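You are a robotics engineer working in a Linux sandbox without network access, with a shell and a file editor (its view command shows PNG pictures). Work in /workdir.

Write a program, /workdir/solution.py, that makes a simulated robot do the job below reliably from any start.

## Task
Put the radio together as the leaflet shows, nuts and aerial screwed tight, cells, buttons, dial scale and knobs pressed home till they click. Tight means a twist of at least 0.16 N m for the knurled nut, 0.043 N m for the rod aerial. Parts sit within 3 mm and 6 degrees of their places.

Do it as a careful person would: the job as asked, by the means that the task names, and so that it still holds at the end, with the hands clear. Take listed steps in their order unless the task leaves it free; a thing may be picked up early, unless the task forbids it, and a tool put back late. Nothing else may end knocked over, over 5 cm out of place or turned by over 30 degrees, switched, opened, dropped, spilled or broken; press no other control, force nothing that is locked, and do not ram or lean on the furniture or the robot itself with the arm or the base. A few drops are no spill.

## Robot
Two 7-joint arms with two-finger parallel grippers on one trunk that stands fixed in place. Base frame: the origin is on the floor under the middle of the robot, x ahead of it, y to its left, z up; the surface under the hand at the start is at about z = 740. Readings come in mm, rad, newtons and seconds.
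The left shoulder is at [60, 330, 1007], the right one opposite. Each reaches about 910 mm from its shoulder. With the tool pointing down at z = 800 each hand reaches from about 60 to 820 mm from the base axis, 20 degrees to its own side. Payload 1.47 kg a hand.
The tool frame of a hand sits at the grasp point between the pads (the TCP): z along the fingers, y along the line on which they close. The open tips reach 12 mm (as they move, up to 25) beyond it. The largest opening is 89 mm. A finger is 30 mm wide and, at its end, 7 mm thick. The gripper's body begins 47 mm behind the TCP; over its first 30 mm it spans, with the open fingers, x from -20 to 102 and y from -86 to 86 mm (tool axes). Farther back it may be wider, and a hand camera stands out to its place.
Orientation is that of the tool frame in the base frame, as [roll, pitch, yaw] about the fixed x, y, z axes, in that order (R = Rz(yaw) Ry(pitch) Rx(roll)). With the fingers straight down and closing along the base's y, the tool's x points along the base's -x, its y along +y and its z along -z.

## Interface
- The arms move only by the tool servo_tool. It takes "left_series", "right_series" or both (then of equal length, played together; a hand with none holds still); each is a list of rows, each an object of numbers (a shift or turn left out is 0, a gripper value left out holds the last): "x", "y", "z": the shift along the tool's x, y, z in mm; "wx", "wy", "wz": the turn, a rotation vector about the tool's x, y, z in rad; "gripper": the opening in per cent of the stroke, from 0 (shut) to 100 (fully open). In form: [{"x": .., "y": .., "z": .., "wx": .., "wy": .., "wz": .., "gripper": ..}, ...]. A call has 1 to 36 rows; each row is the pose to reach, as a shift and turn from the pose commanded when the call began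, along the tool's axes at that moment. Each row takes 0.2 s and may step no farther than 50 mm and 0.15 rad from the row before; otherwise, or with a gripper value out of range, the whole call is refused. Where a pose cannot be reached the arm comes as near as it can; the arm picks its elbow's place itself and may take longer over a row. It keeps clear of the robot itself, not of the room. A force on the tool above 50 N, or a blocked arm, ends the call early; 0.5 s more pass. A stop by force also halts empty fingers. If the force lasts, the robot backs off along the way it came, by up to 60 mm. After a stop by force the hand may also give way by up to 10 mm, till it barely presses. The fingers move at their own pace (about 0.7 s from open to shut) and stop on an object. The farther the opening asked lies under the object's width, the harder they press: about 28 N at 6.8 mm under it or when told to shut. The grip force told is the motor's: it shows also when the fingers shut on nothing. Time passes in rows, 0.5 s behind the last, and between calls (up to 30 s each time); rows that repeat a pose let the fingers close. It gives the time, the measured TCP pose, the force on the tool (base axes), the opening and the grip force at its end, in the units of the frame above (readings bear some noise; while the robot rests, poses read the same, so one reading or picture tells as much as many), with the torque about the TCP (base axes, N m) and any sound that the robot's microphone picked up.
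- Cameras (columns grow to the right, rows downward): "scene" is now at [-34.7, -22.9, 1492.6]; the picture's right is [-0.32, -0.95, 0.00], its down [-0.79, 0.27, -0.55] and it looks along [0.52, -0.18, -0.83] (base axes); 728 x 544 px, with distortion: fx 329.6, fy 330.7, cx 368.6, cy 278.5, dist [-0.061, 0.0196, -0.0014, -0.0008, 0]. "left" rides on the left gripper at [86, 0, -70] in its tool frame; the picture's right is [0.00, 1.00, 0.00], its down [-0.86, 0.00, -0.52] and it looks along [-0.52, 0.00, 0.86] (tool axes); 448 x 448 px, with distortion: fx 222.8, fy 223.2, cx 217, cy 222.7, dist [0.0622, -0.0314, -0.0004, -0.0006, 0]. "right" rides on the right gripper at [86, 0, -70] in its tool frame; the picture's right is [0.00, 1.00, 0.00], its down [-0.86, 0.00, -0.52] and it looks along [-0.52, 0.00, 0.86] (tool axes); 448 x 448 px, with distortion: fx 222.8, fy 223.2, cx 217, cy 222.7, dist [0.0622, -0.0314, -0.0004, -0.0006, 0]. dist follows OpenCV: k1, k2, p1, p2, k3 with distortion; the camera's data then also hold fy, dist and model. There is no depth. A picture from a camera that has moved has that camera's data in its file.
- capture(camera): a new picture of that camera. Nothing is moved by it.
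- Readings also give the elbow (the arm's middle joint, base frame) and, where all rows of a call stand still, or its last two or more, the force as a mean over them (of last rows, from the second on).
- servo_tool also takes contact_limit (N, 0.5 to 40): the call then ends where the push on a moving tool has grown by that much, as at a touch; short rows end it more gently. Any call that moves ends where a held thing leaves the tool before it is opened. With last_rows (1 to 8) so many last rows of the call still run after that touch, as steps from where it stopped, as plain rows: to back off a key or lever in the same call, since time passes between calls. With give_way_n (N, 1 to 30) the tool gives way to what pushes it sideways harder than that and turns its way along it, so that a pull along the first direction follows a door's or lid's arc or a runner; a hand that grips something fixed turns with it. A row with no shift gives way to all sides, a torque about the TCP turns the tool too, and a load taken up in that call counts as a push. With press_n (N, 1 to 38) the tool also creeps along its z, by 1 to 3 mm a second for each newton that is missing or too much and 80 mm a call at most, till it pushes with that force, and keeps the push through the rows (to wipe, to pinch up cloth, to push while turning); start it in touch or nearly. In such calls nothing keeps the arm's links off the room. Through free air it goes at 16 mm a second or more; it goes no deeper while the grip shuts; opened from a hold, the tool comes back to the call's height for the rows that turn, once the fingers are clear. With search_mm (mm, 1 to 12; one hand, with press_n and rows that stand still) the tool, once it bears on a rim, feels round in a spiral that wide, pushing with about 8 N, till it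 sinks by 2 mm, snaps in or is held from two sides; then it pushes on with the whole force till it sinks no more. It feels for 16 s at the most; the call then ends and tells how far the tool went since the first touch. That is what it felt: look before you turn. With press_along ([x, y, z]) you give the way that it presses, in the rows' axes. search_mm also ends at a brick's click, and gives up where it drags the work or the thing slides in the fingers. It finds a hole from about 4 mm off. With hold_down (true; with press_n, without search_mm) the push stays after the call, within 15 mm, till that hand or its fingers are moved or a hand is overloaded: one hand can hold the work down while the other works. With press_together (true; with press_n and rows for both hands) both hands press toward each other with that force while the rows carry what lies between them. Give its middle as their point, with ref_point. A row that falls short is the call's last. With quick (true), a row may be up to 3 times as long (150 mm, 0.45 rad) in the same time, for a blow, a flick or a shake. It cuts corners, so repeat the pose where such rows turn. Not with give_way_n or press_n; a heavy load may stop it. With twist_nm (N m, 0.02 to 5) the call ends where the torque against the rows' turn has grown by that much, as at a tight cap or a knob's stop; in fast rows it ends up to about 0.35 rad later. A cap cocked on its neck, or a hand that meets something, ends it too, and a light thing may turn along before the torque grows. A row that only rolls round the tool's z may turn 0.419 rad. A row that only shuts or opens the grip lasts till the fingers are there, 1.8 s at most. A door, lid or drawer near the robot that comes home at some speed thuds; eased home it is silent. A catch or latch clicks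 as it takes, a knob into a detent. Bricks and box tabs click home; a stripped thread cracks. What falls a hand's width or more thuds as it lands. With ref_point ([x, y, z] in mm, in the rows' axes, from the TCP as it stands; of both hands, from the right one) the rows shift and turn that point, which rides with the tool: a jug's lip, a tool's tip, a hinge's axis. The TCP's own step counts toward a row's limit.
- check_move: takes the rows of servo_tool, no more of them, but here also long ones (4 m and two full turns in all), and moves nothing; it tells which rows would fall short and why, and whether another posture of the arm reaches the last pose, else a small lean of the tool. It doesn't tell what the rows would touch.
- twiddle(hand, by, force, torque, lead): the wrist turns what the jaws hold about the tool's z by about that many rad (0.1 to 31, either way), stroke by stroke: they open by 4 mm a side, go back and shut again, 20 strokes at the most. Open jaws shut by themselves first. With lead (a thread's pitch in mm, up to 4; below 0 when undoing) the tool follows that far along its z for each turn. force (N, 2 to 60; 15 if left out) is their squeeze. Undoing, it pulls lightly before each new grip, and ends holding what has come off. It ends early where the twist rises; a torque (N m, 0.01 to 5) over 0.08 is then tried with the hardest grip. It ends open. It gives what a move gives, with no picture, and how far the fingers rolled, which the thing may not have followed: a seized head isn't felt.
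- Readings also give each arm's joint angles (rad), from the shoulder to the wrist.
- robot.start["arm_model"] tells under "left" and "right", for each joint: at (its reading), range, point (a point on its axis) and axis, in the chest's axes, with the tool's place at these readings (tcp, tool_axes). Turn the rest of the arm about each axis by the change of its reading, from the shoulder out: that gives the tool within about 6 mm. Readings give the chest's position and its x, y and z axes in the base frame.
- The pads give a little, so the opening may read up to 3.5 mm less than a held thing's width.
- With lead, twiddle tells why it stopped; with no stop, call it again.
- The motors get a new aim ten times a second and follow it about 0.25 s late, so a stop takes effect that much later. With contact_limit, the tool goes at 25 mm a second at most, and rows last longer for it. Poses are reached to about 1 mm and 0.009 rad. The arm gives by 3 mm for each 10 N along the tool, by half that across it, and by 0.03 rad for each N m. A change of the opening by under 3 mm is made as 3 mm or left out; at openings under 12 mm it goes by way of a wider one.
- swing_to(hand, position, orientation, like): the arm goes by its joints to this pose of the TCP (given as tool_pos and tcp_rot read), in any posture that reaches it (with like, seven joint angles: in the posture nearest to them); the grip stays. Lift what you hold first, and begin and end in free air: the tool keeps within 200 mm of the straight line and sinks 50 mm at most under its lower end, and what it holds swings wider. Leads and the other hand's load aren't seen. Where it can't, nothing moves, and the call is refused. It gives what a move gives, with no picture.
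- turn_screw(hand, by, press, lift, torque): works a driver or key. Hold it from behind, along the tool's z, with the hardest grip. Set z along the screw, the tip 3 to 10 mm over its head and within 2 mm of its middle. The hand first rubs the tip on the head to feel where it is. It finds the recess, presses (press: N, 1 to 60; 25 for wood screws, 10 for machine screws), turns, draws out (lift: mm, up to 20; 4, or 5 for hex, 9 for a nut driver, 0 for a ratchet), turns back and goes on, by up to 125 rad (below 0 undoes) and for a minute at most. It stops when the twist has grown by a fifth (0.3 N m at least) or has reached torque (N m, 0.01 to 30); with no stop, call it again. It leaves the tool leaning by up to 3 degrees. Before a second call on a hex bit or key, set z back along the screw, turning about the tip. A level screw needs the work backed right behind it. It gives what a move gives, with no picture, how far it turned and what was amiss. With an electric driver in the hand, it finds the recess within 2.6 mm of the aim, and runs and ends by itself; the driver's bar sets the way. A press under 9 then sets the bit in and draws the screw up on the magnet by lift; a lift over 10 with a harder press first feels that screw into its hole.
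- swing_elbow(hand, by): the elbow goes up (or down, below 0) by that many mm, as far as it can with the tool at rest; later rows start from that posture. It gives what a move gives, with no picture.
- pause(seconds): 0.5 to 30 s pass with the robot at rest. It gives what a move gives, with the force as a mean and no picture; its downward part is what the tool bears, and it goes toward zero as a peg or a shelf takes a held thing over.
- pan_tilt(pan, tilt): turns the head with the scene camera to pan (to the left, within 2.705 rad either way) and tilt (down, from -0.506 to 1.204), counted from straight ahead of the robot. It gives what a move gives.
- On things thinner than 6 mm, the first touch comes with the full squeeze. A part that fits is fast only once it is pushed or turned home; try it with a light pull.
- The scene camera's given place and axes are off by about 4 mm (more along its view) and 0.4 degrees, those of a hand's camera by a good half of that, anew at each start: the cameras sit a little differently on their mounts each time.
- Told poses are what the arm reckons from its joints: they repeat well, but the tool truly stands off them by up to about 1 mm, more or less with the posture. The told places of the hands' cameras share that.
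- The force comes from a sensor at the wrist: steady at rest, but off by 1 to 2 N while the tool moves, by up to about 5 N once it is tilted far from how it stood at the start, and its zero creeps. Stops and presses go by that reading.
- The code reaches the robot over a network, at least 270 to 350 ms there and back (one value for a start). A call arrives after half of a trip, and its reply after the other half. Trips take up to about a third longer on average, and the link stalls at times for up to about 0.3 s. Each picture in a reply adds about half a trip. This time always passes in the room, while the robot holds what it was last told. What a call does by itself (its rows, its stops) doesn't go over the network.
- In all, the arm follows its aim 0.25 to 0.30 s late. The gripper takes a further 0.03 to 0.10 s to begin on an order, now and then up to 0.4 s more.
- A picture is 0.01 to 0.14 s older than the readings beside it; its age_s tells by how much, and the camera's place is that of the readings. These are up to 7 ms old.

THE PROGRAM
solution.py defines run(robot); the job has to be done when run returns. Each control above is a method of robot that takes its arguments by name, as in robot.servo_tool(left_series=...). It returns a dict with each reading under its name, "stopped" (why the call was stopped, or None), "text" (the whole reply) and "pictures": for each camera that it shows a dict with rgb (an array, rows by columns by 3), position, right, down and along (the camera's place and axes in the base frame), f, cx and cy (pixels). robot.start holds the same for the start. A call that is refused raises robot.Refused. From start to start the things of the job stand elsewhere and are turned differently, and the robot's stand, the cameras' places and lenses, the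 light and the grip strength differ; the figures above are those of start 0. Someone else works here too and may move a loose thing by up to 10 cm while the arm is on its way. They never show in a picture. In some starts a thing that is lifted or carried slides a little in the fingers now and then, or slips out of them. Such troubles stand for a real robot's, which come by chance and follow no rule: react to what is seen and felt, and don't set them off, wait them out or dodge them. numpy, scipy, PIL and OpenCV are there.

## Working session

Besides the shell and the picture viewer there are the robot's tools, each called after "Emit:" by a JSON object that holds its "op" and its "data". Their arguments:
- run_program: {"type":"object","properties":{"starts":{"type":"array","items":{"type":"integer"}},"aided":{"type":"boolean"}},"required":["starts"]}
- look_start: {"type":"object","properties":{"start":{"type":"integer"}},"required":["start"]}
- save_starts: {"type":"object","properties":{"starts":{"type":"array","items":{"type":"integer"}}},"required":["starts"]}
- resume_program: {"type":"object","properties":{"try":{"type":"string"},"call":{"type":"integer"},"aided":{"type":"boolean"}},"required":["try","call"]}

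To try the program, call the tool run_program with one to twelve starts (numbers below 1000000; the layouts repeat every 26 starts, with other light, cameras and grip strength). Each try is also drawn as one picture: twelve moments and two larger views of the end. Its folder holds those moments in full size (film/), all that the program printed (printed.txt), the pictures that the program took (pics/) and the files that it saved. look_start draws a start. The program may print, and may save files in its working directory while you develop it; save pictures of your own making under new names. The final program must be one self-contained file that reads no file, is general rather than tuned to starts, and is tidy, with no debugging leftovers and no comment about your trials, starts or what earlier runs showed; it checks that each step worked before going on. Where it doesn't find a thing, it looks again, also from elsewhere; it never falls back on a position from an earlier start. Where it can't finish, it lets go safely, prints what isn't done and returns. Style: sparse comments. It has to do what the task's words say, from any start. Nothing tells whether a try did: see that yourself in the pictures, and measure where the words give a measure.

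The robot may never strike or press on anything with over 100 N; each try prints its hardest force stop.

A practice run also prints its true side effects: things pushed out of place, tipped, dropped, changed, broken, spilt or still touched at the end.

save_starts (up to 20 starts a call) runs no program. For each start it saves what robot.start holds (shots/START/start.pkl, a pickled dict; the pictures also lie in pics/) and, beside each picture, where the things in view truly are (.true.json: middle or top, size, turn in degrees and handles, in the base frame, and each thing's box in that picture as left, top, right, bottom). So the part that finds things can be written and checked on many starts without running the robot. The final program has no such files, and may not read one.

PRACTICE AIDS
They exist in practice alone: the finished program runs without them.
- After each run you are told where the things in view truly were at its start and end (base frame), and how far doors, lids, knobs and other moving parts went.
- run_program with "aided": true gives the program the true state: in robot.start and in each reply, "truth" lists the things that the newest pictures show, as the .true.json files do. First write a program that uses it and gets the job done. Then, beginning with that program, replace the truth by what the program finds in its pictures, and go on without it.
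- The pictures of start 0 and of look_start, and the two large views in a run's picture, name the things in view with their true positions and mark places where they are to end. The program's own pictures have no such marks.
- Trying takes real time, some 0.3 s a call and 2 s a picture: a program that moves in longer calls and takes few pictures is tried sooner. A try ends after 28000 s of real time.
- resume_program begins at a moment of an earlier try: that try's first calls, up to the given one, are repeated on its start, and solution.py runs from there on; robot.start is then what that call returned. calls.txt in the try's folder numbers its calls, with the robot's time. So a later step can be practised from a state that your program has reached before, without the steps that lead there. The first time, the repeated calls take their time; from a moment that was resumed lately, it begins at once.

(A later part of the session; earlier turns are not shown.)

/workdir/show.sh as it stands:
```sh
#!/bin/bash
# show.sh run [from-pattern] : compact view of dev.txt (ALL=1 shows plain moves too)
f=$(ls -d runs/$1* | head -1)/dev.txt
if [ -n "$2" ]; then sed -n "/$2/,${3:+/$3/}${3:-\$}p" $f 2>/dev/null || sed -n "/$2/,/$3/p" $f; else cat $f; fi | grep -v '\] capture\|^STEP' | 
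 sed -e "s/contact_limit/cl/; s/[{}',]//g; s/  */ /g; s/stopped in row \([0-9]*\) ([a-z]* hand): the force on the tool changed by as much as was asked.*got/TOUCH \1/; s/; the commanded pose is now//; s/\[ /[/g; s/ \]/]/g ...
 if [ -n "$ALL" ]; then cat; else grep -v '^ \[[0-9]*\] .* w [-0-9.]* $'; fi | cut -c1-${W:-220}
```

```bash
cd /workdir && ./show.sh 023 | cut -c1-200 | head -130
```

```text
=== 13 red button at call 476
 locate red button True 0.56 [597.33 -67.48 754.4] moved [-5.22 -1.29 0.] tilt 0.0
 locate red button True 0.55 [597.91 -68.54 754.04] moved [0.59 -1.06 -0.36] tilt 11.8
 locate red button True 0.6 [598. -67.03 754.4] moved [0.08 1.51 0.36] tilt 180.0
 locate red button True 0.5 [597.8 -67.12 754.4] moved [-0.2 -0.09 0.] tilt 0.0
 locate red button True 0.58 [598.64 -68.03 754.4] moved [0.85 -0.91 0.] tilt 0.0
 locate red button True 0.6 [360.2 -149.34 746.4] moved [0.17 0.41 0.2] tilt 0.0
 load 0.45 [0.02 0.07 0.02] free 0.54 [-1.43 0.07 1.63 -0.85 -78.28 -0.15] -0.8
 radio 0.68 [-0.48 -0.4 0.09 -16.31]
 load 0.54 [0.03 -0.02 0.03] free 0.61 [1.19 -0.12 -1.2 0.88 115.4 0.07] -0.6
 radio 0.68 [-0.1 -0.06 -0.2 1.93]
 at entry 0 0 [0.02 0.33 0.51 0.57 2.74 -0.88]
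 down -2.2 [0.36 -0.1 -2.2 0.57 2.74 -0.88] [-0.3 0.9 0.2]
 [546] 1248.8 servo r 6 cl: 4 [590.6 -239.8 876.5] F [1.1 0.4 0.5] w 0.0 TOUCH 6
 pressing from 0.6723735724170865
 pressed 15 0.27237357241710924 [-3.8 -0.5 15.1]
 [548] 1251.7 servo r 3 press_n: 25 [591.9 -239.8 875.0] F [-7.0 -1.3 23.2] w 0.0 heard: snap
 pressed 25 -0.8276264275829135 [-7. -1.3 23.2]
 radio 0.68 [0.32 -0.02 0.05 -4.51]
 inspect 0.49 [-0.06 0.97 1.1 16.55 -5.82 0.99]
=== 14 yellow button at call 550
 locate yellow button False 0.72 [708.81 -128.61 746.4] moved [0. 0. 0.] tilt 0.0
 locate yellow button True 0.61 [721.18 -206.04 746.4] moved [12.36 -77.43 0.] tilt 0.0
 locate yellow button True 0.58 [723.08 -219.28 747.25] moved [1.9 -13.24 0.85] tilt 6.4
 locate yellow button True 0.55 [723.41 -218.7 746.4] moved [0.33 0.58 -0.85] tilt 0.0
 load 0.37 [-0.07 -0.02 -0.07] free 0.47 [1.62 0.05 -2.19 0.68 22.9 0.06] 0.5
 radio 0.75 [0.14 0.29 -0.18 0.8]
 load 0.42 [0.1 0.09 0.1] free 0.53 [-1.05 0.16 1.5 -0.09 -91.03 0.01] 0.4
 radio 0.67 [-0.2 -0.06 -0.01 0.34]
 at entry 0 0 [-0.18 0.22 0.01 -3.11 1.94 -2.65]
 down -1.4 [0.24 -0. -1.39 1.89 0.75 -2.74] [1.3 0.4 0.2]
 [589] 1307.0 servo r 6 cl: 4 [587.5 -265.9 876.4] F [0.8 0.5 0.5] w 0.0 TOUCH 6
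 pressing from 0.6242383705485963
 pressed 15 0.3242383705486418 [-4.9 -1.1 16.1]
 pressed 25 0.22423837054861906 [-6.9 -1.8 24.9]
 [592] 1311.5 servo r 3 press_n: 35 [591.3 -266.5 875.2] F [-8.5 -2.0 33.6] w 0.0 heard: snap
 pressed 35 -0.5757616294513355 [-8.5 -2. 33.6]
 radio 0.69 [-0.39 0.51 0.15 3.54]
 inspect 0.64 [-0.13 0.64 0.7 4.76 -11.44 -0.33]
=== 15 blue button at call 594
 locate blue button True 0.62 [460.2 -216.11 746.4] moved [-0.41 -0.25 0.] tilt 0.0
 load 0.42 [-0.14 -0.01 -0.13] free 0.44 [-0.06 -0.02 -0.46 -0.64 -0.6 0.14] -0.5
 radio 0.73 [0.23 -0.25 -0.17 2.19]
 load 0.55 [0.11 0.02 0.11] free 0.59 [0.24 -0.03 0.11 0.1 47.02 -0.04] -0.5
 radio 0.69 [0.11 0.26 0.16 -0.35]
 at entry 0 0 [-0.92 0.46 0.31 0.44 2.84 -0.94]
 [617] 1347.8 servo r 5 cl: 5 [586.1 -290.7 873.8] F [0.8 0.8 0.2] w 15.9 TOUCH 5
 down 1.9 [-0.38 0.14 1.91 0.44 2.84 -0.94] [0.8 0.8 0.2]
 load 0.52 [0.05 0. 0.04] free 0.57 [0.4 -0.01 -0.26 -0.42 42.18 0.01] -0.6
 radio 0.69 [-0.02 0.13 -0.26 -0.24]
 at entry 1.2 0 [-0.19 1.37 0.19 -1.42 -6.09 1.31]
 [621] 1352.8 servo r 5 cl: 5 [587.7 -290.9 875.0] F [1.2 0.8 0.2] w 15.9 TOUCH 5
 down 3.3 [-0.26 1.87 3.29 -1.44 -6.08 -0.69] [1.2 0.8 0.2]
 load 0.53 [0.04 0.05 0.04] free 0.6 [-0.12 0.07 0.24 -1. 41.47 0.07] -0.6
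 radio 0.7 [0.02 -0.14 0.02 -0.73]
 at entry -1.2 0 [-0.55 -1.18 -0.28 2.33 -0.35 2.04]
 down -1.0 [0.03 -1.08 -0.99 7.33 -0.35 0.03] [3.9 0.1 0.3]
 [631] 1366.6 servo r 6 cl: 4 [583.2 -291.2 876.3] F [1.0 1.1 0.2] w 0.0 TOUCH 6
 pressing from 0.6027143238505914
 pressed 15 0.5027143238506824 [-4.9 0. 15.8]
 [633] 1369.5 servo r 3 press_n: 25 [585.2 -291.2 875.1] F [-6.8 -1.2 23.4] w 0.0 heard: snap
 pressed 25 -0.5972856761493404 [-6.8 -1.2 23.4]
 radio 0.71 [0.21 0.57 0.11 3.1]
 inspect 0.46 [0.06 1. 1.31 19.45 5.16 0.51]
=== 16 dial scale at call 635
 locate dial scale True 0.68 [529.8 -41.69 758.73] moved [-4.92 -1.09 0.87] tilt 0.0
 File "solution.py" line 1493 in fit_part
 self.take(step)
 File "solution.py" line 1444 in take
 if self.grasp(thing lambda near: hand.best_hold(self.offers(step thing.pose seatings) near)):
 File "solution.py" line 1333 in grasp
 hand.close_on(thing hold)
 File "solution.py" line 1054 in close_on
 raise Trouble(fthe fingers found self.width mm not the thing.kind)
<run_path>.Trouble: the fingers found 0.0 mm not the dial scale
```

```bash
cd /workdir && ls && wc -l src/*.py && cat build.py && cat src/10_base.py src/30_parts.py
```

```text
ba.py
build.py
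cam.py
devlog.py
dl.py
dv.py
dz.py
e1.py
e2.py
e3.py
e4.py
e5.py
e6.py
e7.py
ed.py
f1.py
f2.py
f3.py
lf.py
loc.py
mf.py
mont.py
ortho.py
ov.py
pics
q.py
runs
shots
show.sh
solution.py
src
start0
t1.py
t10.py
t2.py
t3.py
t4.py
t5.py
t6.py
t7.py
t8.py
t9.py
tab.py
tmp
xlib.py
   74 src/10_base.py
   15 src/15_colour.py
  110 src/20_shape.py
  133 src/30_parts.py
  112 src/40_arm.py
  338 src/50_vision.py
  111 src/60_world.py
  171 src/70_hand.py
   98 src/80_steps.py
  402 src/90_job.py
 1564 total
"""build.py final | build.py [until] [run state] [experiment file]"""
import sys,glob,pickle,zlib,base64
src=''.join(open(f).read() for f in sorted(glob.glob('src/*.py')))
a=sys.argv[1:]
if a[:1]!=['final']:
    resume=None
    if len(a)>2:
        run=glob.glob(f'runs/{a[1]}*')[0]
        start,states=pickle.load(open(run+'/states.pkl','rb')); s=dict(states[a[2]],start=start,step=int(a[2].rstrip('h')))
        resume=base64.b64encode(zlib.compress(pickle.dumps(s))).decode(); print('resume',run,'call',s['n'])
    src+=f'\n\nUNTIL = {a[0] if a else 99}\nRESUME = {resume!r}\n'+open('devlog.py').read()+(open(a[3]).read() if len(a)>3 else '')
open('solution.py','w').write(src); compile(src,'solution.py','exec')
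import collections
import functools
import itertools

import cv2
import numpy as np
from scipy.spatial import ConvexHull, cKDTree
from scipy.spatial.transform import Rotation

# Millimetres and radians throughout; a pose is a 4 x 4 matrix.
X, Y, Z = np.eye(3)
DEG = np.pi / 180


def unit(v):
    return v / np.maximum(np.linalg.norm(v, axis=-1, keepdims=True), 1e-12)


def rot(vector):
    return Rotation.from_rotvec(vector).as_matrix()


def rotvec(R):
    return Rotation.from_matrix(R).as_rotvec()


def pose(p=(0, 0, 0), R=np.eye(3)):
    T = np.eye(4)
    T[:3, :3], T[:3, 3] = R, p
    return T


def turn(axis, degrees):
    return pose(R=rot(axis * degrees * DEG))


def inv(T):
    return pose(-T[:3, :3].T @ T[:3, 3], T[:3, :3].T)


def apply(T, points):
    return np.asarray(points, float) @ T[:3, :3].T + T[:3, 3]


def shifted(T, by):
    return pose(by) @ T


def nudged(T, step):
    """T shifted by step[:3] and turned by step[3:] about its own origin, in the outer axes."""
    return pose(T[:3, 3] + step[:3], rot(step[3:]) @ T[:3, :3])


def step_between(A, B):
    return np.r_[B[:3, 3] - A[:3, 3], rotvec(B[:3, :3] @ A[:3, :3].T)]


def gap(A, B):
    """Distance in mm and angle in degrees between two poses."""
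    step = step_between(A, B)
    return np.linalg.norm(step[:3]), np.linalg.norm(step[3:]) / DEG


def align(a, b):
    """The shortest turn that takes direction a to direction b."""
    axis = np.cross(a, b)
    if np.linalg.norm(axis) < 1e-9:
        return np.eye(3) if a @ b > 0 else rot(np.pi * unit(np.cross(a, X if abs(a[0]) < 0.9 else Y)))
    return rot(unit(axis) * np.arctan2(np.linalg.norm(axis), a @ b))


def heading(v):
    return np.arctan2(v[1], v[0]) / DEG

# ---------------------------------------------------------------- the kit
# A part's frame has x along its length, y toward the radio's back and z up as it rests on the table.

TABLE = 740.0
SIDES = (-1, 1)
CELL_XS, STUD_XS, STEM_XS = (-53, 0, 53), (-75, 75), (-54, -28, -2)


def on_table(points, margin=0):
    x, y = points[..., 0], points[..., 1]
    return (x > 200 + margin) & (x < 1003 - margin) & (y > -932 + margin) & (y < 355 - margin)


def moved(T, solids):
    return [(apply(T, points), material) for points, material in solids]


def frame(x, y, wall, z0, z1, at):
    return [slab(wall, y, z0, z1, (at[0] + s * (x - wall) / 2, at[1])) for s in SIDES] + \
           [slab(x - 2 * wall, wall, z0, z1, (at[0], at[1] + s * (y - wall) / 2)) for s in SIDES]


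def chassis_solids():
    grey = [np.r_[extrude(outline(169, 83, 6), 6, 9.5), extrude(outline(166, 80, 4.5), 9.5, 11)], *frame(28, 17, 1.6, 11, 15, (-42, 1))]
    marks = []
    for s in SIDES:
        grey += [slab(2.3, 16, 11, 36.5, (s * 79.5, 25)), slab(2.2, 16, 11, 51.6, (s * 26.5, 25))]
        grey += [slab(2.2, 2.6, 51.6, 63.5, (s * 26.5, 25 + t * 6.7)) for t in SIDES]
        for x, y, reach, depth, slot, top in ((-38, -34, 32, 9.7, 3.3, 42), (40, -28, 31, 8.3, 2.1, 37.5), (38, -3, 25, 8.3, 2.1, 37.5)):
            grey += [slab(6, (depth - slot) / 2, 11, top, (x + s * (reach - 3), y + t * (depth + slot) / 4)) for t in SIDES]
            grey.append(slab(2.5, slot, 11, top, (x + s * (reach - 1.25), y)))
    for x in CELL_XS:
        grey += [slab(6.7, 1.8, 11, 23.5, (x + s * 17.5, 25 + t * 14.2)) for s in SIDES for t in SIDES]
        marks += frame(34.4, 13.8, 1.9, 11, 11.15, (x - 0.8, 24.9))
    return [(extrude(outline(178, 92, 10), 0, 6), 'grey'), *((solid, 'grey') for solid in grey), *((mark, 'plain') for mark in marks),
            *((lathe((2.9, 11), (2.9, 111.5), (1.9, 113), at=(x, 0), sides=16), 'steel') for x in STUD_XS)]


def cabinet_solids():
    outer, inner = outline(178, 92, 10), outline(170.6, 84.6, 6.3)
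    return [*((extrude(np.array([outer[k - 1], outer[k], inner[k], inner[k - 1]]), 0, 88), 'maroon') for k in range(len(outer))),
            (box(-76, 76, -46.3, -46, 7.5, 80.5), 'olive')]


def panel_solids():
    solids = [(extrude(outline(178, 92, 10), 5.2, 9.2), 'cream'), (slab(160, 74, 0, 5.2), 'rough'), (slab(73.3, 23.3, 9.2, 20, (0, -28)), 'dark'),
              (disc(6.6, 9.2, 10, (44, 29)), 'steel'), (lathe((2, 9.2), (2, 17.5), (1, 19), at=(44, 29), sides=16), 'steel')]
    for x, colour in zip(STEM_XS, ('red', 'yellow', 'blue')):
        solids += [(slab(20, 16, 9.2, 9.35, (x, 29)), colour), (lathe((2.2, 9.2), (2.2, 15), (1.2, 16.5), at=(x, 29), sides=16), 'dark')]
    for s in SIDES:
        solids += [(disc(3.2, 9.2, 9.35, (s * 75, 0), 16), 'plain'), (disc(5.6, 9.2, 9.8, (s * 60, -28)), 'steel'),
                   (lathe((3, 9.2), (3, 18.5), (2, 20), at=(s * 60, -28), sides=16), 'steel')]
    return solids


def handle_solids():
    solids = [(slab(73.3, 15.8, 31.7, 36.7), 'brown')]
    for s in SIDES:
        solids += [(slab(38, 16.2, 0, 4, (s * 67, 0)), 'steel'), (disc(3.25, 4, 4.15, (s * 75, 0), 16), 'plain'),
                   (np.array([(s * x, y, z) for x, z in ((48, 0), (50, 4), (35.2, 32), (32.7, 32)) for y in (-8.1, 8.1)]), 'steel')]
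    return solids


def board_solids(width, height, parts_top, colour):
    return [(slab(width, 1.6, 0, height), colour), (box(6 - width / 2, width / 2 - 6, -9, -0.8, 15, parts_top), 'rough')]


def tray_solids():
    rough = [slab(18, 4, 8, 13, (x, y)) for x in (-102, -19, 64) for y in (8, 35.5)] + [slab(22, 3, 8, 11, (-93, y)) for y in (-27, -47)]
    rough += [slab(8, 11, 8, 40, (x, 85)) for x in (-130, -72)] + [slab(48, 10, 8, 22, (-14, 87)), slab(60, 10, 8, 22, (62, 87))]
    return [(slab(289, 235, 0.5, 8), 'wood'), *((solid, 'rough') for solid in rough)]


def button_solids(colour):
    return [(lathe((8, 0), (8, 12), (7.2, 12.8)), colour)]


LYING = turn(Y, 90)
SOLIDS = {
    'chassis': chassis_solids(), 'cabinet': cabinet_solids(), 'panel': panel_solids(), 'handle': handle_solids(), 'tray': tray_solids(),
    'leaflet': moved(turn(X, -29), [(box(-210, 210, 0, 1.5, 1, 300), 'paper')]),
    'transformer': [(slab(24, 13, 0, 22), 'iron'), (slab(12.7, 13.4, 6, 18), 'yellow')],
    'speaker': [(disc(13.1, 13, 21), 'dark'), (slab(58, 58, 0, 3), 'steel'), (lathe((22, 3), (13, 13)), 'steel')],
    'amplifier': board_solids(44, 70, 50, 'amber'), 'tuner': board_solids(56, 60, 40, 'green'),
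    'cell': moved(LYING, [(disc(12.35, -24.7, 9.7), 'navy'), (disc(12.5, 9.7, 22.7), 'red'), (disc(3.6, 22.7, 24.7, sides=16), 'steel')]),
    'rod': moved(LYING, [(disc(6.15, -23.35, 23.35, sides=24), 'copper'), (disc(5, -50, 50, sides=24), 'dark')]),
    'nut': [(disc(5.3, 0, 3.8, sides=16), 'brass'), (disc(10.87, 3.8, 13), 'brass'), (disc(3.1, 13, 13.15, sides=16), 'plain')],
    'red button': button_solids('red'), 'yellow button': button_solids('yellow'), 'blue button': button_solids('blue'),
    'dial scale': [(slab(68, 18, 0, 3.6), 'ivory'), (slab(68, 1, 3.6, 3.75), 'plain'), (box(6.1, 7.2, -7.5, 7.5, 3.6, 3.9), 'red')],
    'volume knob': [(lathe((10.8, 0), (10.8, 14), (9.3, 15.5)), 'dark')],
    'tuning knob': [(lathe((14, 0), (14, 14), (12.5, 15.5)), 'light')],
    'aerial': [(lathe((4.2, 102), (4.2, 107), (3.2, 109), sides=16), 'dark'),
               *((disc(r, z0, z1, sides=16), 'chrome') for r, z0, z1 in ((6.5, 0, 10), (4.5, 10, 96), (3, 96, 102)))]}
SOLIDS['case'] = [*moved(pose(6 * Z), SOLIDS['cabinet']), SOLIDS['chassis'][0], *SOLIDS['chassis'][-2:]]

COVERS = {'tray': SOLIDS['tray'][-4:], 'leaflet': moved(turn(X, -29), [(box(x, x + 45, 0, 1, z, z + 40), 'paper') for x in range(-225, 225, 45) for z in range(-12, 300, 40)])}
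HOMES = {'amplifier': pose((-14, 87, 8)), 'tuner': pose((62, 87, 8)), 'aerial': pose((122, 88, 8)), 'dial scale': pose((14, -36, 16))}
BOARDS = ('amplifier', 'tuner')
HEADINGS = dict.fromkeys(('tray', 'leaflet', *BOARDS), (-135, -45))
FLAT = ('chassis', 'cabinet', 'panel', 'tray', 'leaflet', *BOARDS)
CAPS = ('red button', 'yellow button', 'blue button', 'volume knob', 'tuning knob')
ROUND, ROLLERS, TWO_WAY = (*CAPS, 'nut', 'aerial'), ('cell', 'rod'), ('chassis', 'cabinet', 'dial scale')
# A patch that is red, unlike its twin half a turn away: its points and the way it faces.
TELLS = {'cabinet': (np.array([(x, 46, z) for x in range(-63, 64, 14) for z in range(20, 71, 10)]), Y),
         'dial scale': (np.array([(6.65, y, 3.9) for y in np.linspace(-6, 6, 60)]), Z)}
RESTS = {kind: [np.eye(4), np.eye(4), LYING] for kind in ROUND}


@functools.lru_cache(None)
def shape_of(kind):
    size = np.ptp(np.concatenate([points for points, _ in SOLIDS[kind]]), axis=0).max()
    return Shape(SOLIDS[kind], max(1.2, size / 60))


def fingertip(opening):
    """How far the fingers reach beyond the tool's point."""
    return np.sqrt(55 ** 2 - (opening / 2 - 9) ** 2) - 30.04


@functools.lru_cache(None)
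def fingers(opening):
    pad, tip, knuckle = opening / 2, fingertip(opening), 50 + 0.41 * opening
    profiles = ((15.2, ((pad, tip), (pad + 7, tip), (pad + 7, tip - 12), (pad, tip - 12))),
                (15.6, ((pad, tip - 11), (pad + 12, tip - 11), (pad + 14, tip - 44), (pad, tip - 44))),
                (12, ((pad, tip - 42), (pad + 14, tip - 42), (pad + 26, tip - 52), (knuckle, -47), (knuckle, -77), (20, -77), (min(pad, 20), -47))))
    return Shape([(np.array([(x, s * y, z) for y, z in profile for x in (-half, half)]), 'rough') for s in SIDES for half, profile in profiles], 3.0)


WRIST = Shape([(solid, 'rough') for solid in (
    np.r_[box(-20, 29, -52, 52, -47, -77), box(-21, 38, -53, 53, -77, -100)], slab(76, 106, -145, -90), disc(45, -260, -145, sides=16), box(-58, -33, -18, 18, -120, -80),
    np.array([(x, y, z) for x, z in ((102, -77), (84, -62), (72, -72), (38, -115), (38, -128), (92, -90)) for y in (-20, 20)]))], 7.0)
```

```bash
cd /workdir && cat src/80_steps.py src/70_hand.py
```

```text
# ---------------------------------------------------------------- the leaflet

def spins(axis, count):
    return [turn(axis, 360 * k / count) for k in range(count)]


def holding(tip, width, azimuths=(0, 180), pitches=(0,)):
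    """Tool poses in a part's frame that put the fingertips at a point."""
    return [tool_pose(tip, a, p) @ pose((0, 0, -fingertip(width))) for a in azimuths for p in pitches]


SYMMETRY = {'transformer': spins(Z, 2), 'handle': spins(Z, 2), 'speaker': spins(Z, 4), 'cell': spins(X, 36),
            'rod': [A @ B for A in spins(Z, 2) for B in spins(X, 36)], **{kind: spins(Z, 24) for kind in ROUND}}
DIAMETERS = {'red button': 16, 'yellow button': 16, 'blue button': 16, 'volume knob': 21.6, 'tuning knob': 28}

# Where a part can be pinched to move it about: the middle, the closing axis, the width and how deep the tips may go.
PINCHES = {
    'transformer': [((0, 0, 13), Y, 13, 7), ((0, 0, 13), X, 24, 7)],
    'speaker': [((0, 0, 17.5), turn(Z, a)[:3, 0], 26.2, 4) for a in (0, 22, 45, 67)],
    'cell': [((0, 0, 0), Y, 25.2, 7)], 'rod': [((0, 0, 0), Y, 12.8, 2.4)],
    'cabinet': [((x, s * 44.15, 80), Y, 3.7, 10) for s in SIDES for x in (0, -30, 30)] + [((s * 87.15, 0, 78), X, 3.7, 12) for s in SIDES],
    'panel': [((0, -28, 15.5), Y, 23.3, 5), ((0, -28, 15.5), X, 73.3, 5)], 'handle': [((0, 0, 34), Y, 15.6, 7), ((0, 0, 35), X, 73.5, 2.2)],
    'nut': [((0, 0, 8.5), Y, 22, 5)], 'dial scale': [((0, 0, 2), X, 68, 4), ((0, 0, 2), Y, 18, 4)], 'aerial': [((0, 0, 62), Y, 9, 10)],
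    **{kind: [((0, 0, 7), Y, width, 5.5)] for kind, width in DIAMETERS.items()}}


class Step:
    """A part's place on the chassis or the panel, how it is held on the way there and how it is made fast.

    The part first meets the radio at the height 'entry' over its seat; the hand lets go 'short' of the seat."""

    def __init__(self, kind, base, seat, width, holds, entry, finish='set', short=0, turns=(np.eye(4),), play=5):
        self.kind, self.base, self.seat, self.width, self.holds = kind, base, seat, width, holds
        self.entry, self.finish, self.short, self.turns, self.play = entry, finish, short, turns, play
        self.thing = None


def leaflet_steps():
    speaker = pose((-38, -35.5, 40)) @ turn(X, -90)
    cap = lambda kind, x, y, z, entry: Step(kind, 'panel', pose((x, y, z)), DIAMETERS[kind], holding((0, 3 * np.sign(y), 5), DIAMETERS[kind], (90, 270)), entry, 'press', 3, play=3.5)
    return [
        Step('transformer', 'chassis', pose((-42, 1, 11)), 13, holding((-4, 0, 14.5), 13, (0,)), 4, play=4),
        Step('speaker', 'chassis', speaker, 58, [inv(speaker) @ T for T in holding((-38, -34, 46), 58, (90, 270))], 31),
        Step('amplifier', 'chassis', pose((38, -3, 11)), 1.6, holding((0, 0, 54), 1.6), 26.5, play=7),
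        Step('tuner', 'chassis', pose((40, -28, 11)), 1.6, holding((0, 0, 44), 1.6), 26.5, play=6),
        *(Step('cell', 'chassis', pose((x, 25, 23.6)), 25.2, holding((-x / 10, 0, -3), 25.2, {-53: (0,), 0: (0, 180), 53: (180,)}[x]), 51, 'press', 10, [turn(X, -14)], 4) for x in CELL_XS),
        Step('rod', 'chassis', pose((0, 25, 56.6)), 12.8, holding((0, 0, -2.4), 12.8), 9),
        Step('cabinet', 'chassis', pose((0, 0, 6)), 3.7, [T for s in SIDES for T in holding((0, s * 44.15, 72), 3.7, pitches=(0, 15))], 107),
        Step('panel', 'chassis', pose((0, 0, 88.8)), 23.3, holding((0, -28, 10.7), 23.3), 19),
        Step('handle', 'panel', pose((0, 0, 9.2)), 15.6, holding((0, 0, 28), 15.6), 15),
        *(Step('nut', 'panel', pose((x, 0, 12.9)), 22, holding((0, 0, 5.5), 22, (0,)), 11.3, 'screw', 9, spins(Z, 12)) for x in STUD_XS),
        *(cap(kind, x, 29, 9.7, 6.8) for kind, x in zip(CAPS, STEM_XS)),
        Step('dial scale', 'panel', pose((0, -28, 18)), 68, holding((0, 0, 1), 68, (90, 270)), 2, 'press', 1),
        cap('volume knob', -60, -28, 10, 10), cap('tuning knob', 60, -28, 10, 10),
        Step('aerial', 'panel', pose((44, 29, 10)), 9, holding((0, 0, 50), 9, (0,)), 9, 'screw', 7, spins(Z, 12))]


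def leaning(tool):
    """Degrees by which a tool's fingers are off the plumb line."""
    return np.arccos(np.clip(-tool[2, 2], -1, 1)) / DEG


def ways_down(thing, grip):
    """Turns about the closing axis with which a held part can be set down, best upright, each with its cost."""
    pitch, ways = np.arctan2(inv(grip)[2, 0], -inv(grip)[2, 2]) / DEG, []
    level = pose(R=align(inv(grip)[:3, 1], unit(inv(grip)[:3, 1] * (1, 1, 0))))
    corners = np.r_[apply(inv(grip), box(-15.2, 15.2, -9, 9, 20, 24.5))]
    for rest, extra in ((0, 0), (180, 0)) if thing.kind in ROLLERS else ((0, 0), (90, 6), (-90, 6), (180, 12)):
        for lean in (0, -10, 10, -20, 20):
            if -30 <= (pitch + rest + lean + 180) % 360 - 180 <= 55:
                T = level @ pose(R=rot(inv(grip)[:3, 1] * (rest + lean) * DEG))
                drop = max(0, apply(T, thing.shape.corners)[:, 2].min() - apply(T, corners)[:, 2].min() + 0.5)
                ways.append((extra + abs(lean) / 12 + drop / 3, T, drop))
    return sorted(ways, key=lambda way: way[0])


def loose_offers(thing):
    """Ways to pick a part up as it lies, with the fingers' low corner just over the ground."""
    offers, floor = [], lowest(thing) + 1.4
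    for S, (middle, axis, width, depth), sign in itertools.product(SYMMETRY.get(thing.kind, [np.eye(4)]), PINCHES[thing.kind], SIDES):
        part = thing.pose @ S
        middle, y = apply(part, middle), sign * part[:3, :3] @ axis
        if abs(y[2]) > (0.05 if thing.kind in ROLLERS and abs(part[2, 0]) < 0.5 else 0.45) or sign < 0 and thing.kind in ROUND:
            continue
        down = unit(y * y[2] - Z)
        for pitch in np.array([0, 20, 35, 50]) * DEG:
            R = np.c_[np.cross(y, down), y, down] @ rot(Y * pitch)
            height = middle[2] - floor - abs(y[2]) * (width / 2 + 7)
            inside = min(depth, height / (np.cos(pitch) + np.sin(pitch)))
            aside = max(0, 15.2 - (height - inside * np.cos(pitch)) / np.sin(pitch)) if pitch else 0
            tool = pose(middle, R) @ pose((aside, 0, inside - fingertip(width)))
            ways = ways_down(thing, inv(tool) @ part)
            if inside > 0.5 and ways:
                lever = np.linalg.norm((middle - thing.middle)[:2])
                offers.append((ways[0][0] + pitch + 3 * abs(y[2]) + max(0, 4 - inside) / 2 + lever / 25, tool, part, width))
    return offers


# ---------------------------------------------------------------- hands

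Hold = collections.namedtuple('Hold', 'cost hand tool part width opening')


def upward(tool):
    """The way out of a grip that is closest to straight up."""
    return unit(Z - tool[:3, 1] * tool[2, 1])


class Hand(Arm):
    """An arm that knows the table: it keeps clear of things, looks at them and carries them."""

    def __init__(self, robot, side, world):
        self.world, self.held, self.grip, self.held_width, self.other = world, None, None, 0, None
        super().__init__(robot, side)
        self.park = tool_pose((300, 430, 1060), 20) if side == 'left' else tool_pose((330, -640, 1060), -30)

    def read(self, reply):
        super().read(reply)
        if self.held:
            self.held.pose = self.tool @ self.grip
        return reply

    def body(self):
        return [Thing('hand', self.tool, shape) for shape in (fingers(round(max(self.width, 0))), WRIST)]

    def surroundings(self, *without):
        return self.world.besides(self.held, *without) + (self.other.body() if self.other.held else [])

    def clearance(self, poses, opening=None, ignore=(), limit=30.0):
        shapes = fingers(round(max(self.width, 0) if opening is None else opening)), WRIST
        points = [shape.face for shape in shapes] + [shape.corners for shape in shapes]
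        if self.held and opening is None:
            points += [apply(self.grip, self.held.shape.face[:800]), apply(self.grip, self.held.shape.corners)]
        points, things = np.concatenate(points).astype(np.float32), self.surroundings(*ignore)
        for T in poses:
            limit = self.world.clearance(apply(T, points), things, limit)
            if limit < -1:
                break
        return limit

    def check(self, reply):
        """Raises where a free move was stopped or the load is gone."""
        if self.held and (self.width < self.held_width - max(1.0, min(4, self.held_width / 2)) or 'left the' in str(reply['stopped'])):
            kind, self.held = self.held.kind, None
            raise Trouble(f'the {kind} slipped out of the {self.side} hand')
        if reply['stopped']:
            raise Trouble(f'the {self.side} hand was stopped: {reply["stopped"]}')

    def glide(self, *targets, step=30, opening=None):
        poses = [T for A, B in zip((self.aim, *targets), targets) for T in between(A, B, step, 0.12)]
        self.check(self.servo(poses, opening))

    def creep(self, target):
        """A short move, with the arm's lag made up for."""
        self.glide(target, step=3)
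        miss = step_between(self.tool, target) * (1, 1, 0, 0, 0, 0)
        if np.linalg.norm(miss) > 0.55:
            self.glide(nudged(self.aim, 0.8 * miss))

    def open_to(self, opening):
        if abs(self.width - opening) > 1.5:
            self.servo([self.aim], opening)

    def posture(self, target):
        """Joint angles for a pose, near the present ones where that strains the arm no more than need be."""
        (fresh, fresh_strain), (near, near_strain) = self.solve(target), self.solve(target, self.joints)
        if np.isinf(min(fresh_strain[0], near_strain[0])):
            raise Trouble(f'the {self.side} hand cannot reach {target[:3, 3].round()}')
        return near[0] if near_strain[0] < fresh_strain[0] + 0.5 else fresh[0]

    def raised(self, T, joints, height):
        """The pose lifted to a height and drawn in as far as reach asks, with its joint angles."""
        if T[2, 3] >= height:
            return T, joints
        inward = unit((self.shoulder - T[:3, 3]) * (1, 1, 0))
        poses = [shifted(T, Z * (height - T[2, 3]) + inward * d) for d in (0, 15, 30, 50, 80, 120)]
        angles, strain = self.solve(poses, joints)
        best = np.argmin(strain + 0.1 * np.arange(len(poses)))
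        return poses[best], angles[best]

    def go(self, target):
        """Moves to a pose in free air, over whatever stands in the way."""
        goal = self.posture(target)
        if not self.other.held and np.linalg.norm(self.other.tool[:3, 3] - target[:3, 3]) < 500 and target is not self.park:
            self.other.rest()
        margin = min(12, self.clearance([self.tool, target]) - 1.5)
        if np.abs(goal - self.joints).max() < 0.5 and self.clearance(between(self.tool, target)) > margin:
            return self.glide(target)
        for height in range(870, 1100, 30):
            (A, start), (B, end) = self.raised(self.tool, self.joints, height), self.raised(target, goal, height)
            angles = np.linspace(start, end, 3 + int(np.abs(end - start).max() * 5 + gap(A, B)[0] / 25))
            path = self.forward(angles)[0]
            if self.clearance(path) > 22 and self.clearance(between(self.tool, A, 15) + between(B, target, 15)) > margin:
                break
        if A is not self.tool:
            self.glide(A, step=40)
        if np.linalg.norm(path[len(path) // 2, :3, 3] - (A + B)[:3, 3] / 2) > 110:
            self.check(self.swing(path[len(path) // 2], angles[len(path) // 2]))
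        self.check(self.swing(B, end))
        if B is not target:
            self.glide(target)

    def rest(self):
        if gap(self.tool, self.park)[0] > 20:
            self.go(self.park)

    def look(self, target=None):
        if target is not None:
            self.go(target)
        view = View(self, self.robot.capture(camera=self.side)['pictures'][self.side])
        self.tool = view.tool
        if self.held:
            self.held.pose = self.tool @ self.grip
        return view

    def viewpoints(self, point, distance, pitches=(0, 25, 50), azimuths=range(0, 360, 30), ignore=()):
        """Reachable poses with the point in the clear half of the picture, the handiest first, each with its line of sight."""
        poses = [tool_pose(point, a, p) @ pose(-MOUNT[:3, 3] - distance * unit(np.array([-0.38, 0, 1]))) for p in pitches for a in azimuths]
        angles, strain = self.solve(poses)
        cost = strain + 0.08 * np.abs(angles - self.joints).max(1)
        for k in np.argsort(cost)[:np.isfinite(cost).sum()]:
            eye = (poses[k] @ MOUNT)[:3, 3]
            blocked = any(thing.shape.hides(apply(inv(thing.pose), [point]), apply(inv(thing.pose), eye))[0] for thing in self.world.besides(*ignore))
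            if not blocked and self.clearance([poses[k]]) > 15:
                yield poses[k], unit(eye - point)

    def best_hold(self, offers, near=None):
        """The best of (cost, tool pose, part pose, width) that is in reach and has room for the fingers, or None."""
        if not offers:
            return None
        angles, strain = self.solve([offer[1] for offer in offers])
        costs = strain + [offer[0] + (0 if near is None else min(gap(near, offer[1])[1], 40) / 50) for offer in offers]
        best, least = None, np.inf
        for k in np.argsort(costs)[:80]:
            if costs[k] >= least:
                break
            _, tool, part, width = offers[k]
            for play in (18, 10, 6):
                opening = min(width + play, STROKE)
                way = [shifted(tool, upward(tool) * d) for d in (6, 18, 40)]
                room = min(self.clearance(way, opening, limit=3), 2.5 * self.clearance([tool], opening, limit=3))
                cost = costs[k] + (18 - play) / 12 + (3 - room) / 2 + 8 * (room < 0.5)
                if room > -2 and cost < least and np.isfinite(self.solve(way[-1], angles[k])[1][0]):
                    best, least = Hold(cost, self, tool, part, width, opening), cost
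                if room > 2.5:
                    break
        return best

    def touch(self, target, force, step=5.0):
        """Moves slowly in a straight line till a touch; returns how far short of the target it ended."""
        way = unit(target[:3, 3] - self.aim[:3, 3])
        self.servo(between(self.aim, target, step), contact_limit=force)
        return (target[:3, 3] - self.tool[:3, 3]) @ way

    def close_on(self, thing, hold):
        """Shuts the fingers, which centre and square the part between them."""
        self.servo([self.aim] * 2, 0)
        if not -3.5 < self.width - hold.width < 2.5:
            raise Trouble(f'the fingers found {self.width} mm, not the {thing.kind}')
        grip = inv(hold.tool) @ hold.part
        miss = step_between(np.eye(4), inv(self.tool) @ hold.tool) * (1, 0, 1, 0, 1, 0)
        self.held, self.grip, self.held_width = thing, nudged(np.eye(4), miss) @ grip, self.width
        thing.pose = self.tool @ self.grip

    def let_go(self, opening):
        self.held = None
        self.servo([self.aim] * 2, opening)
```

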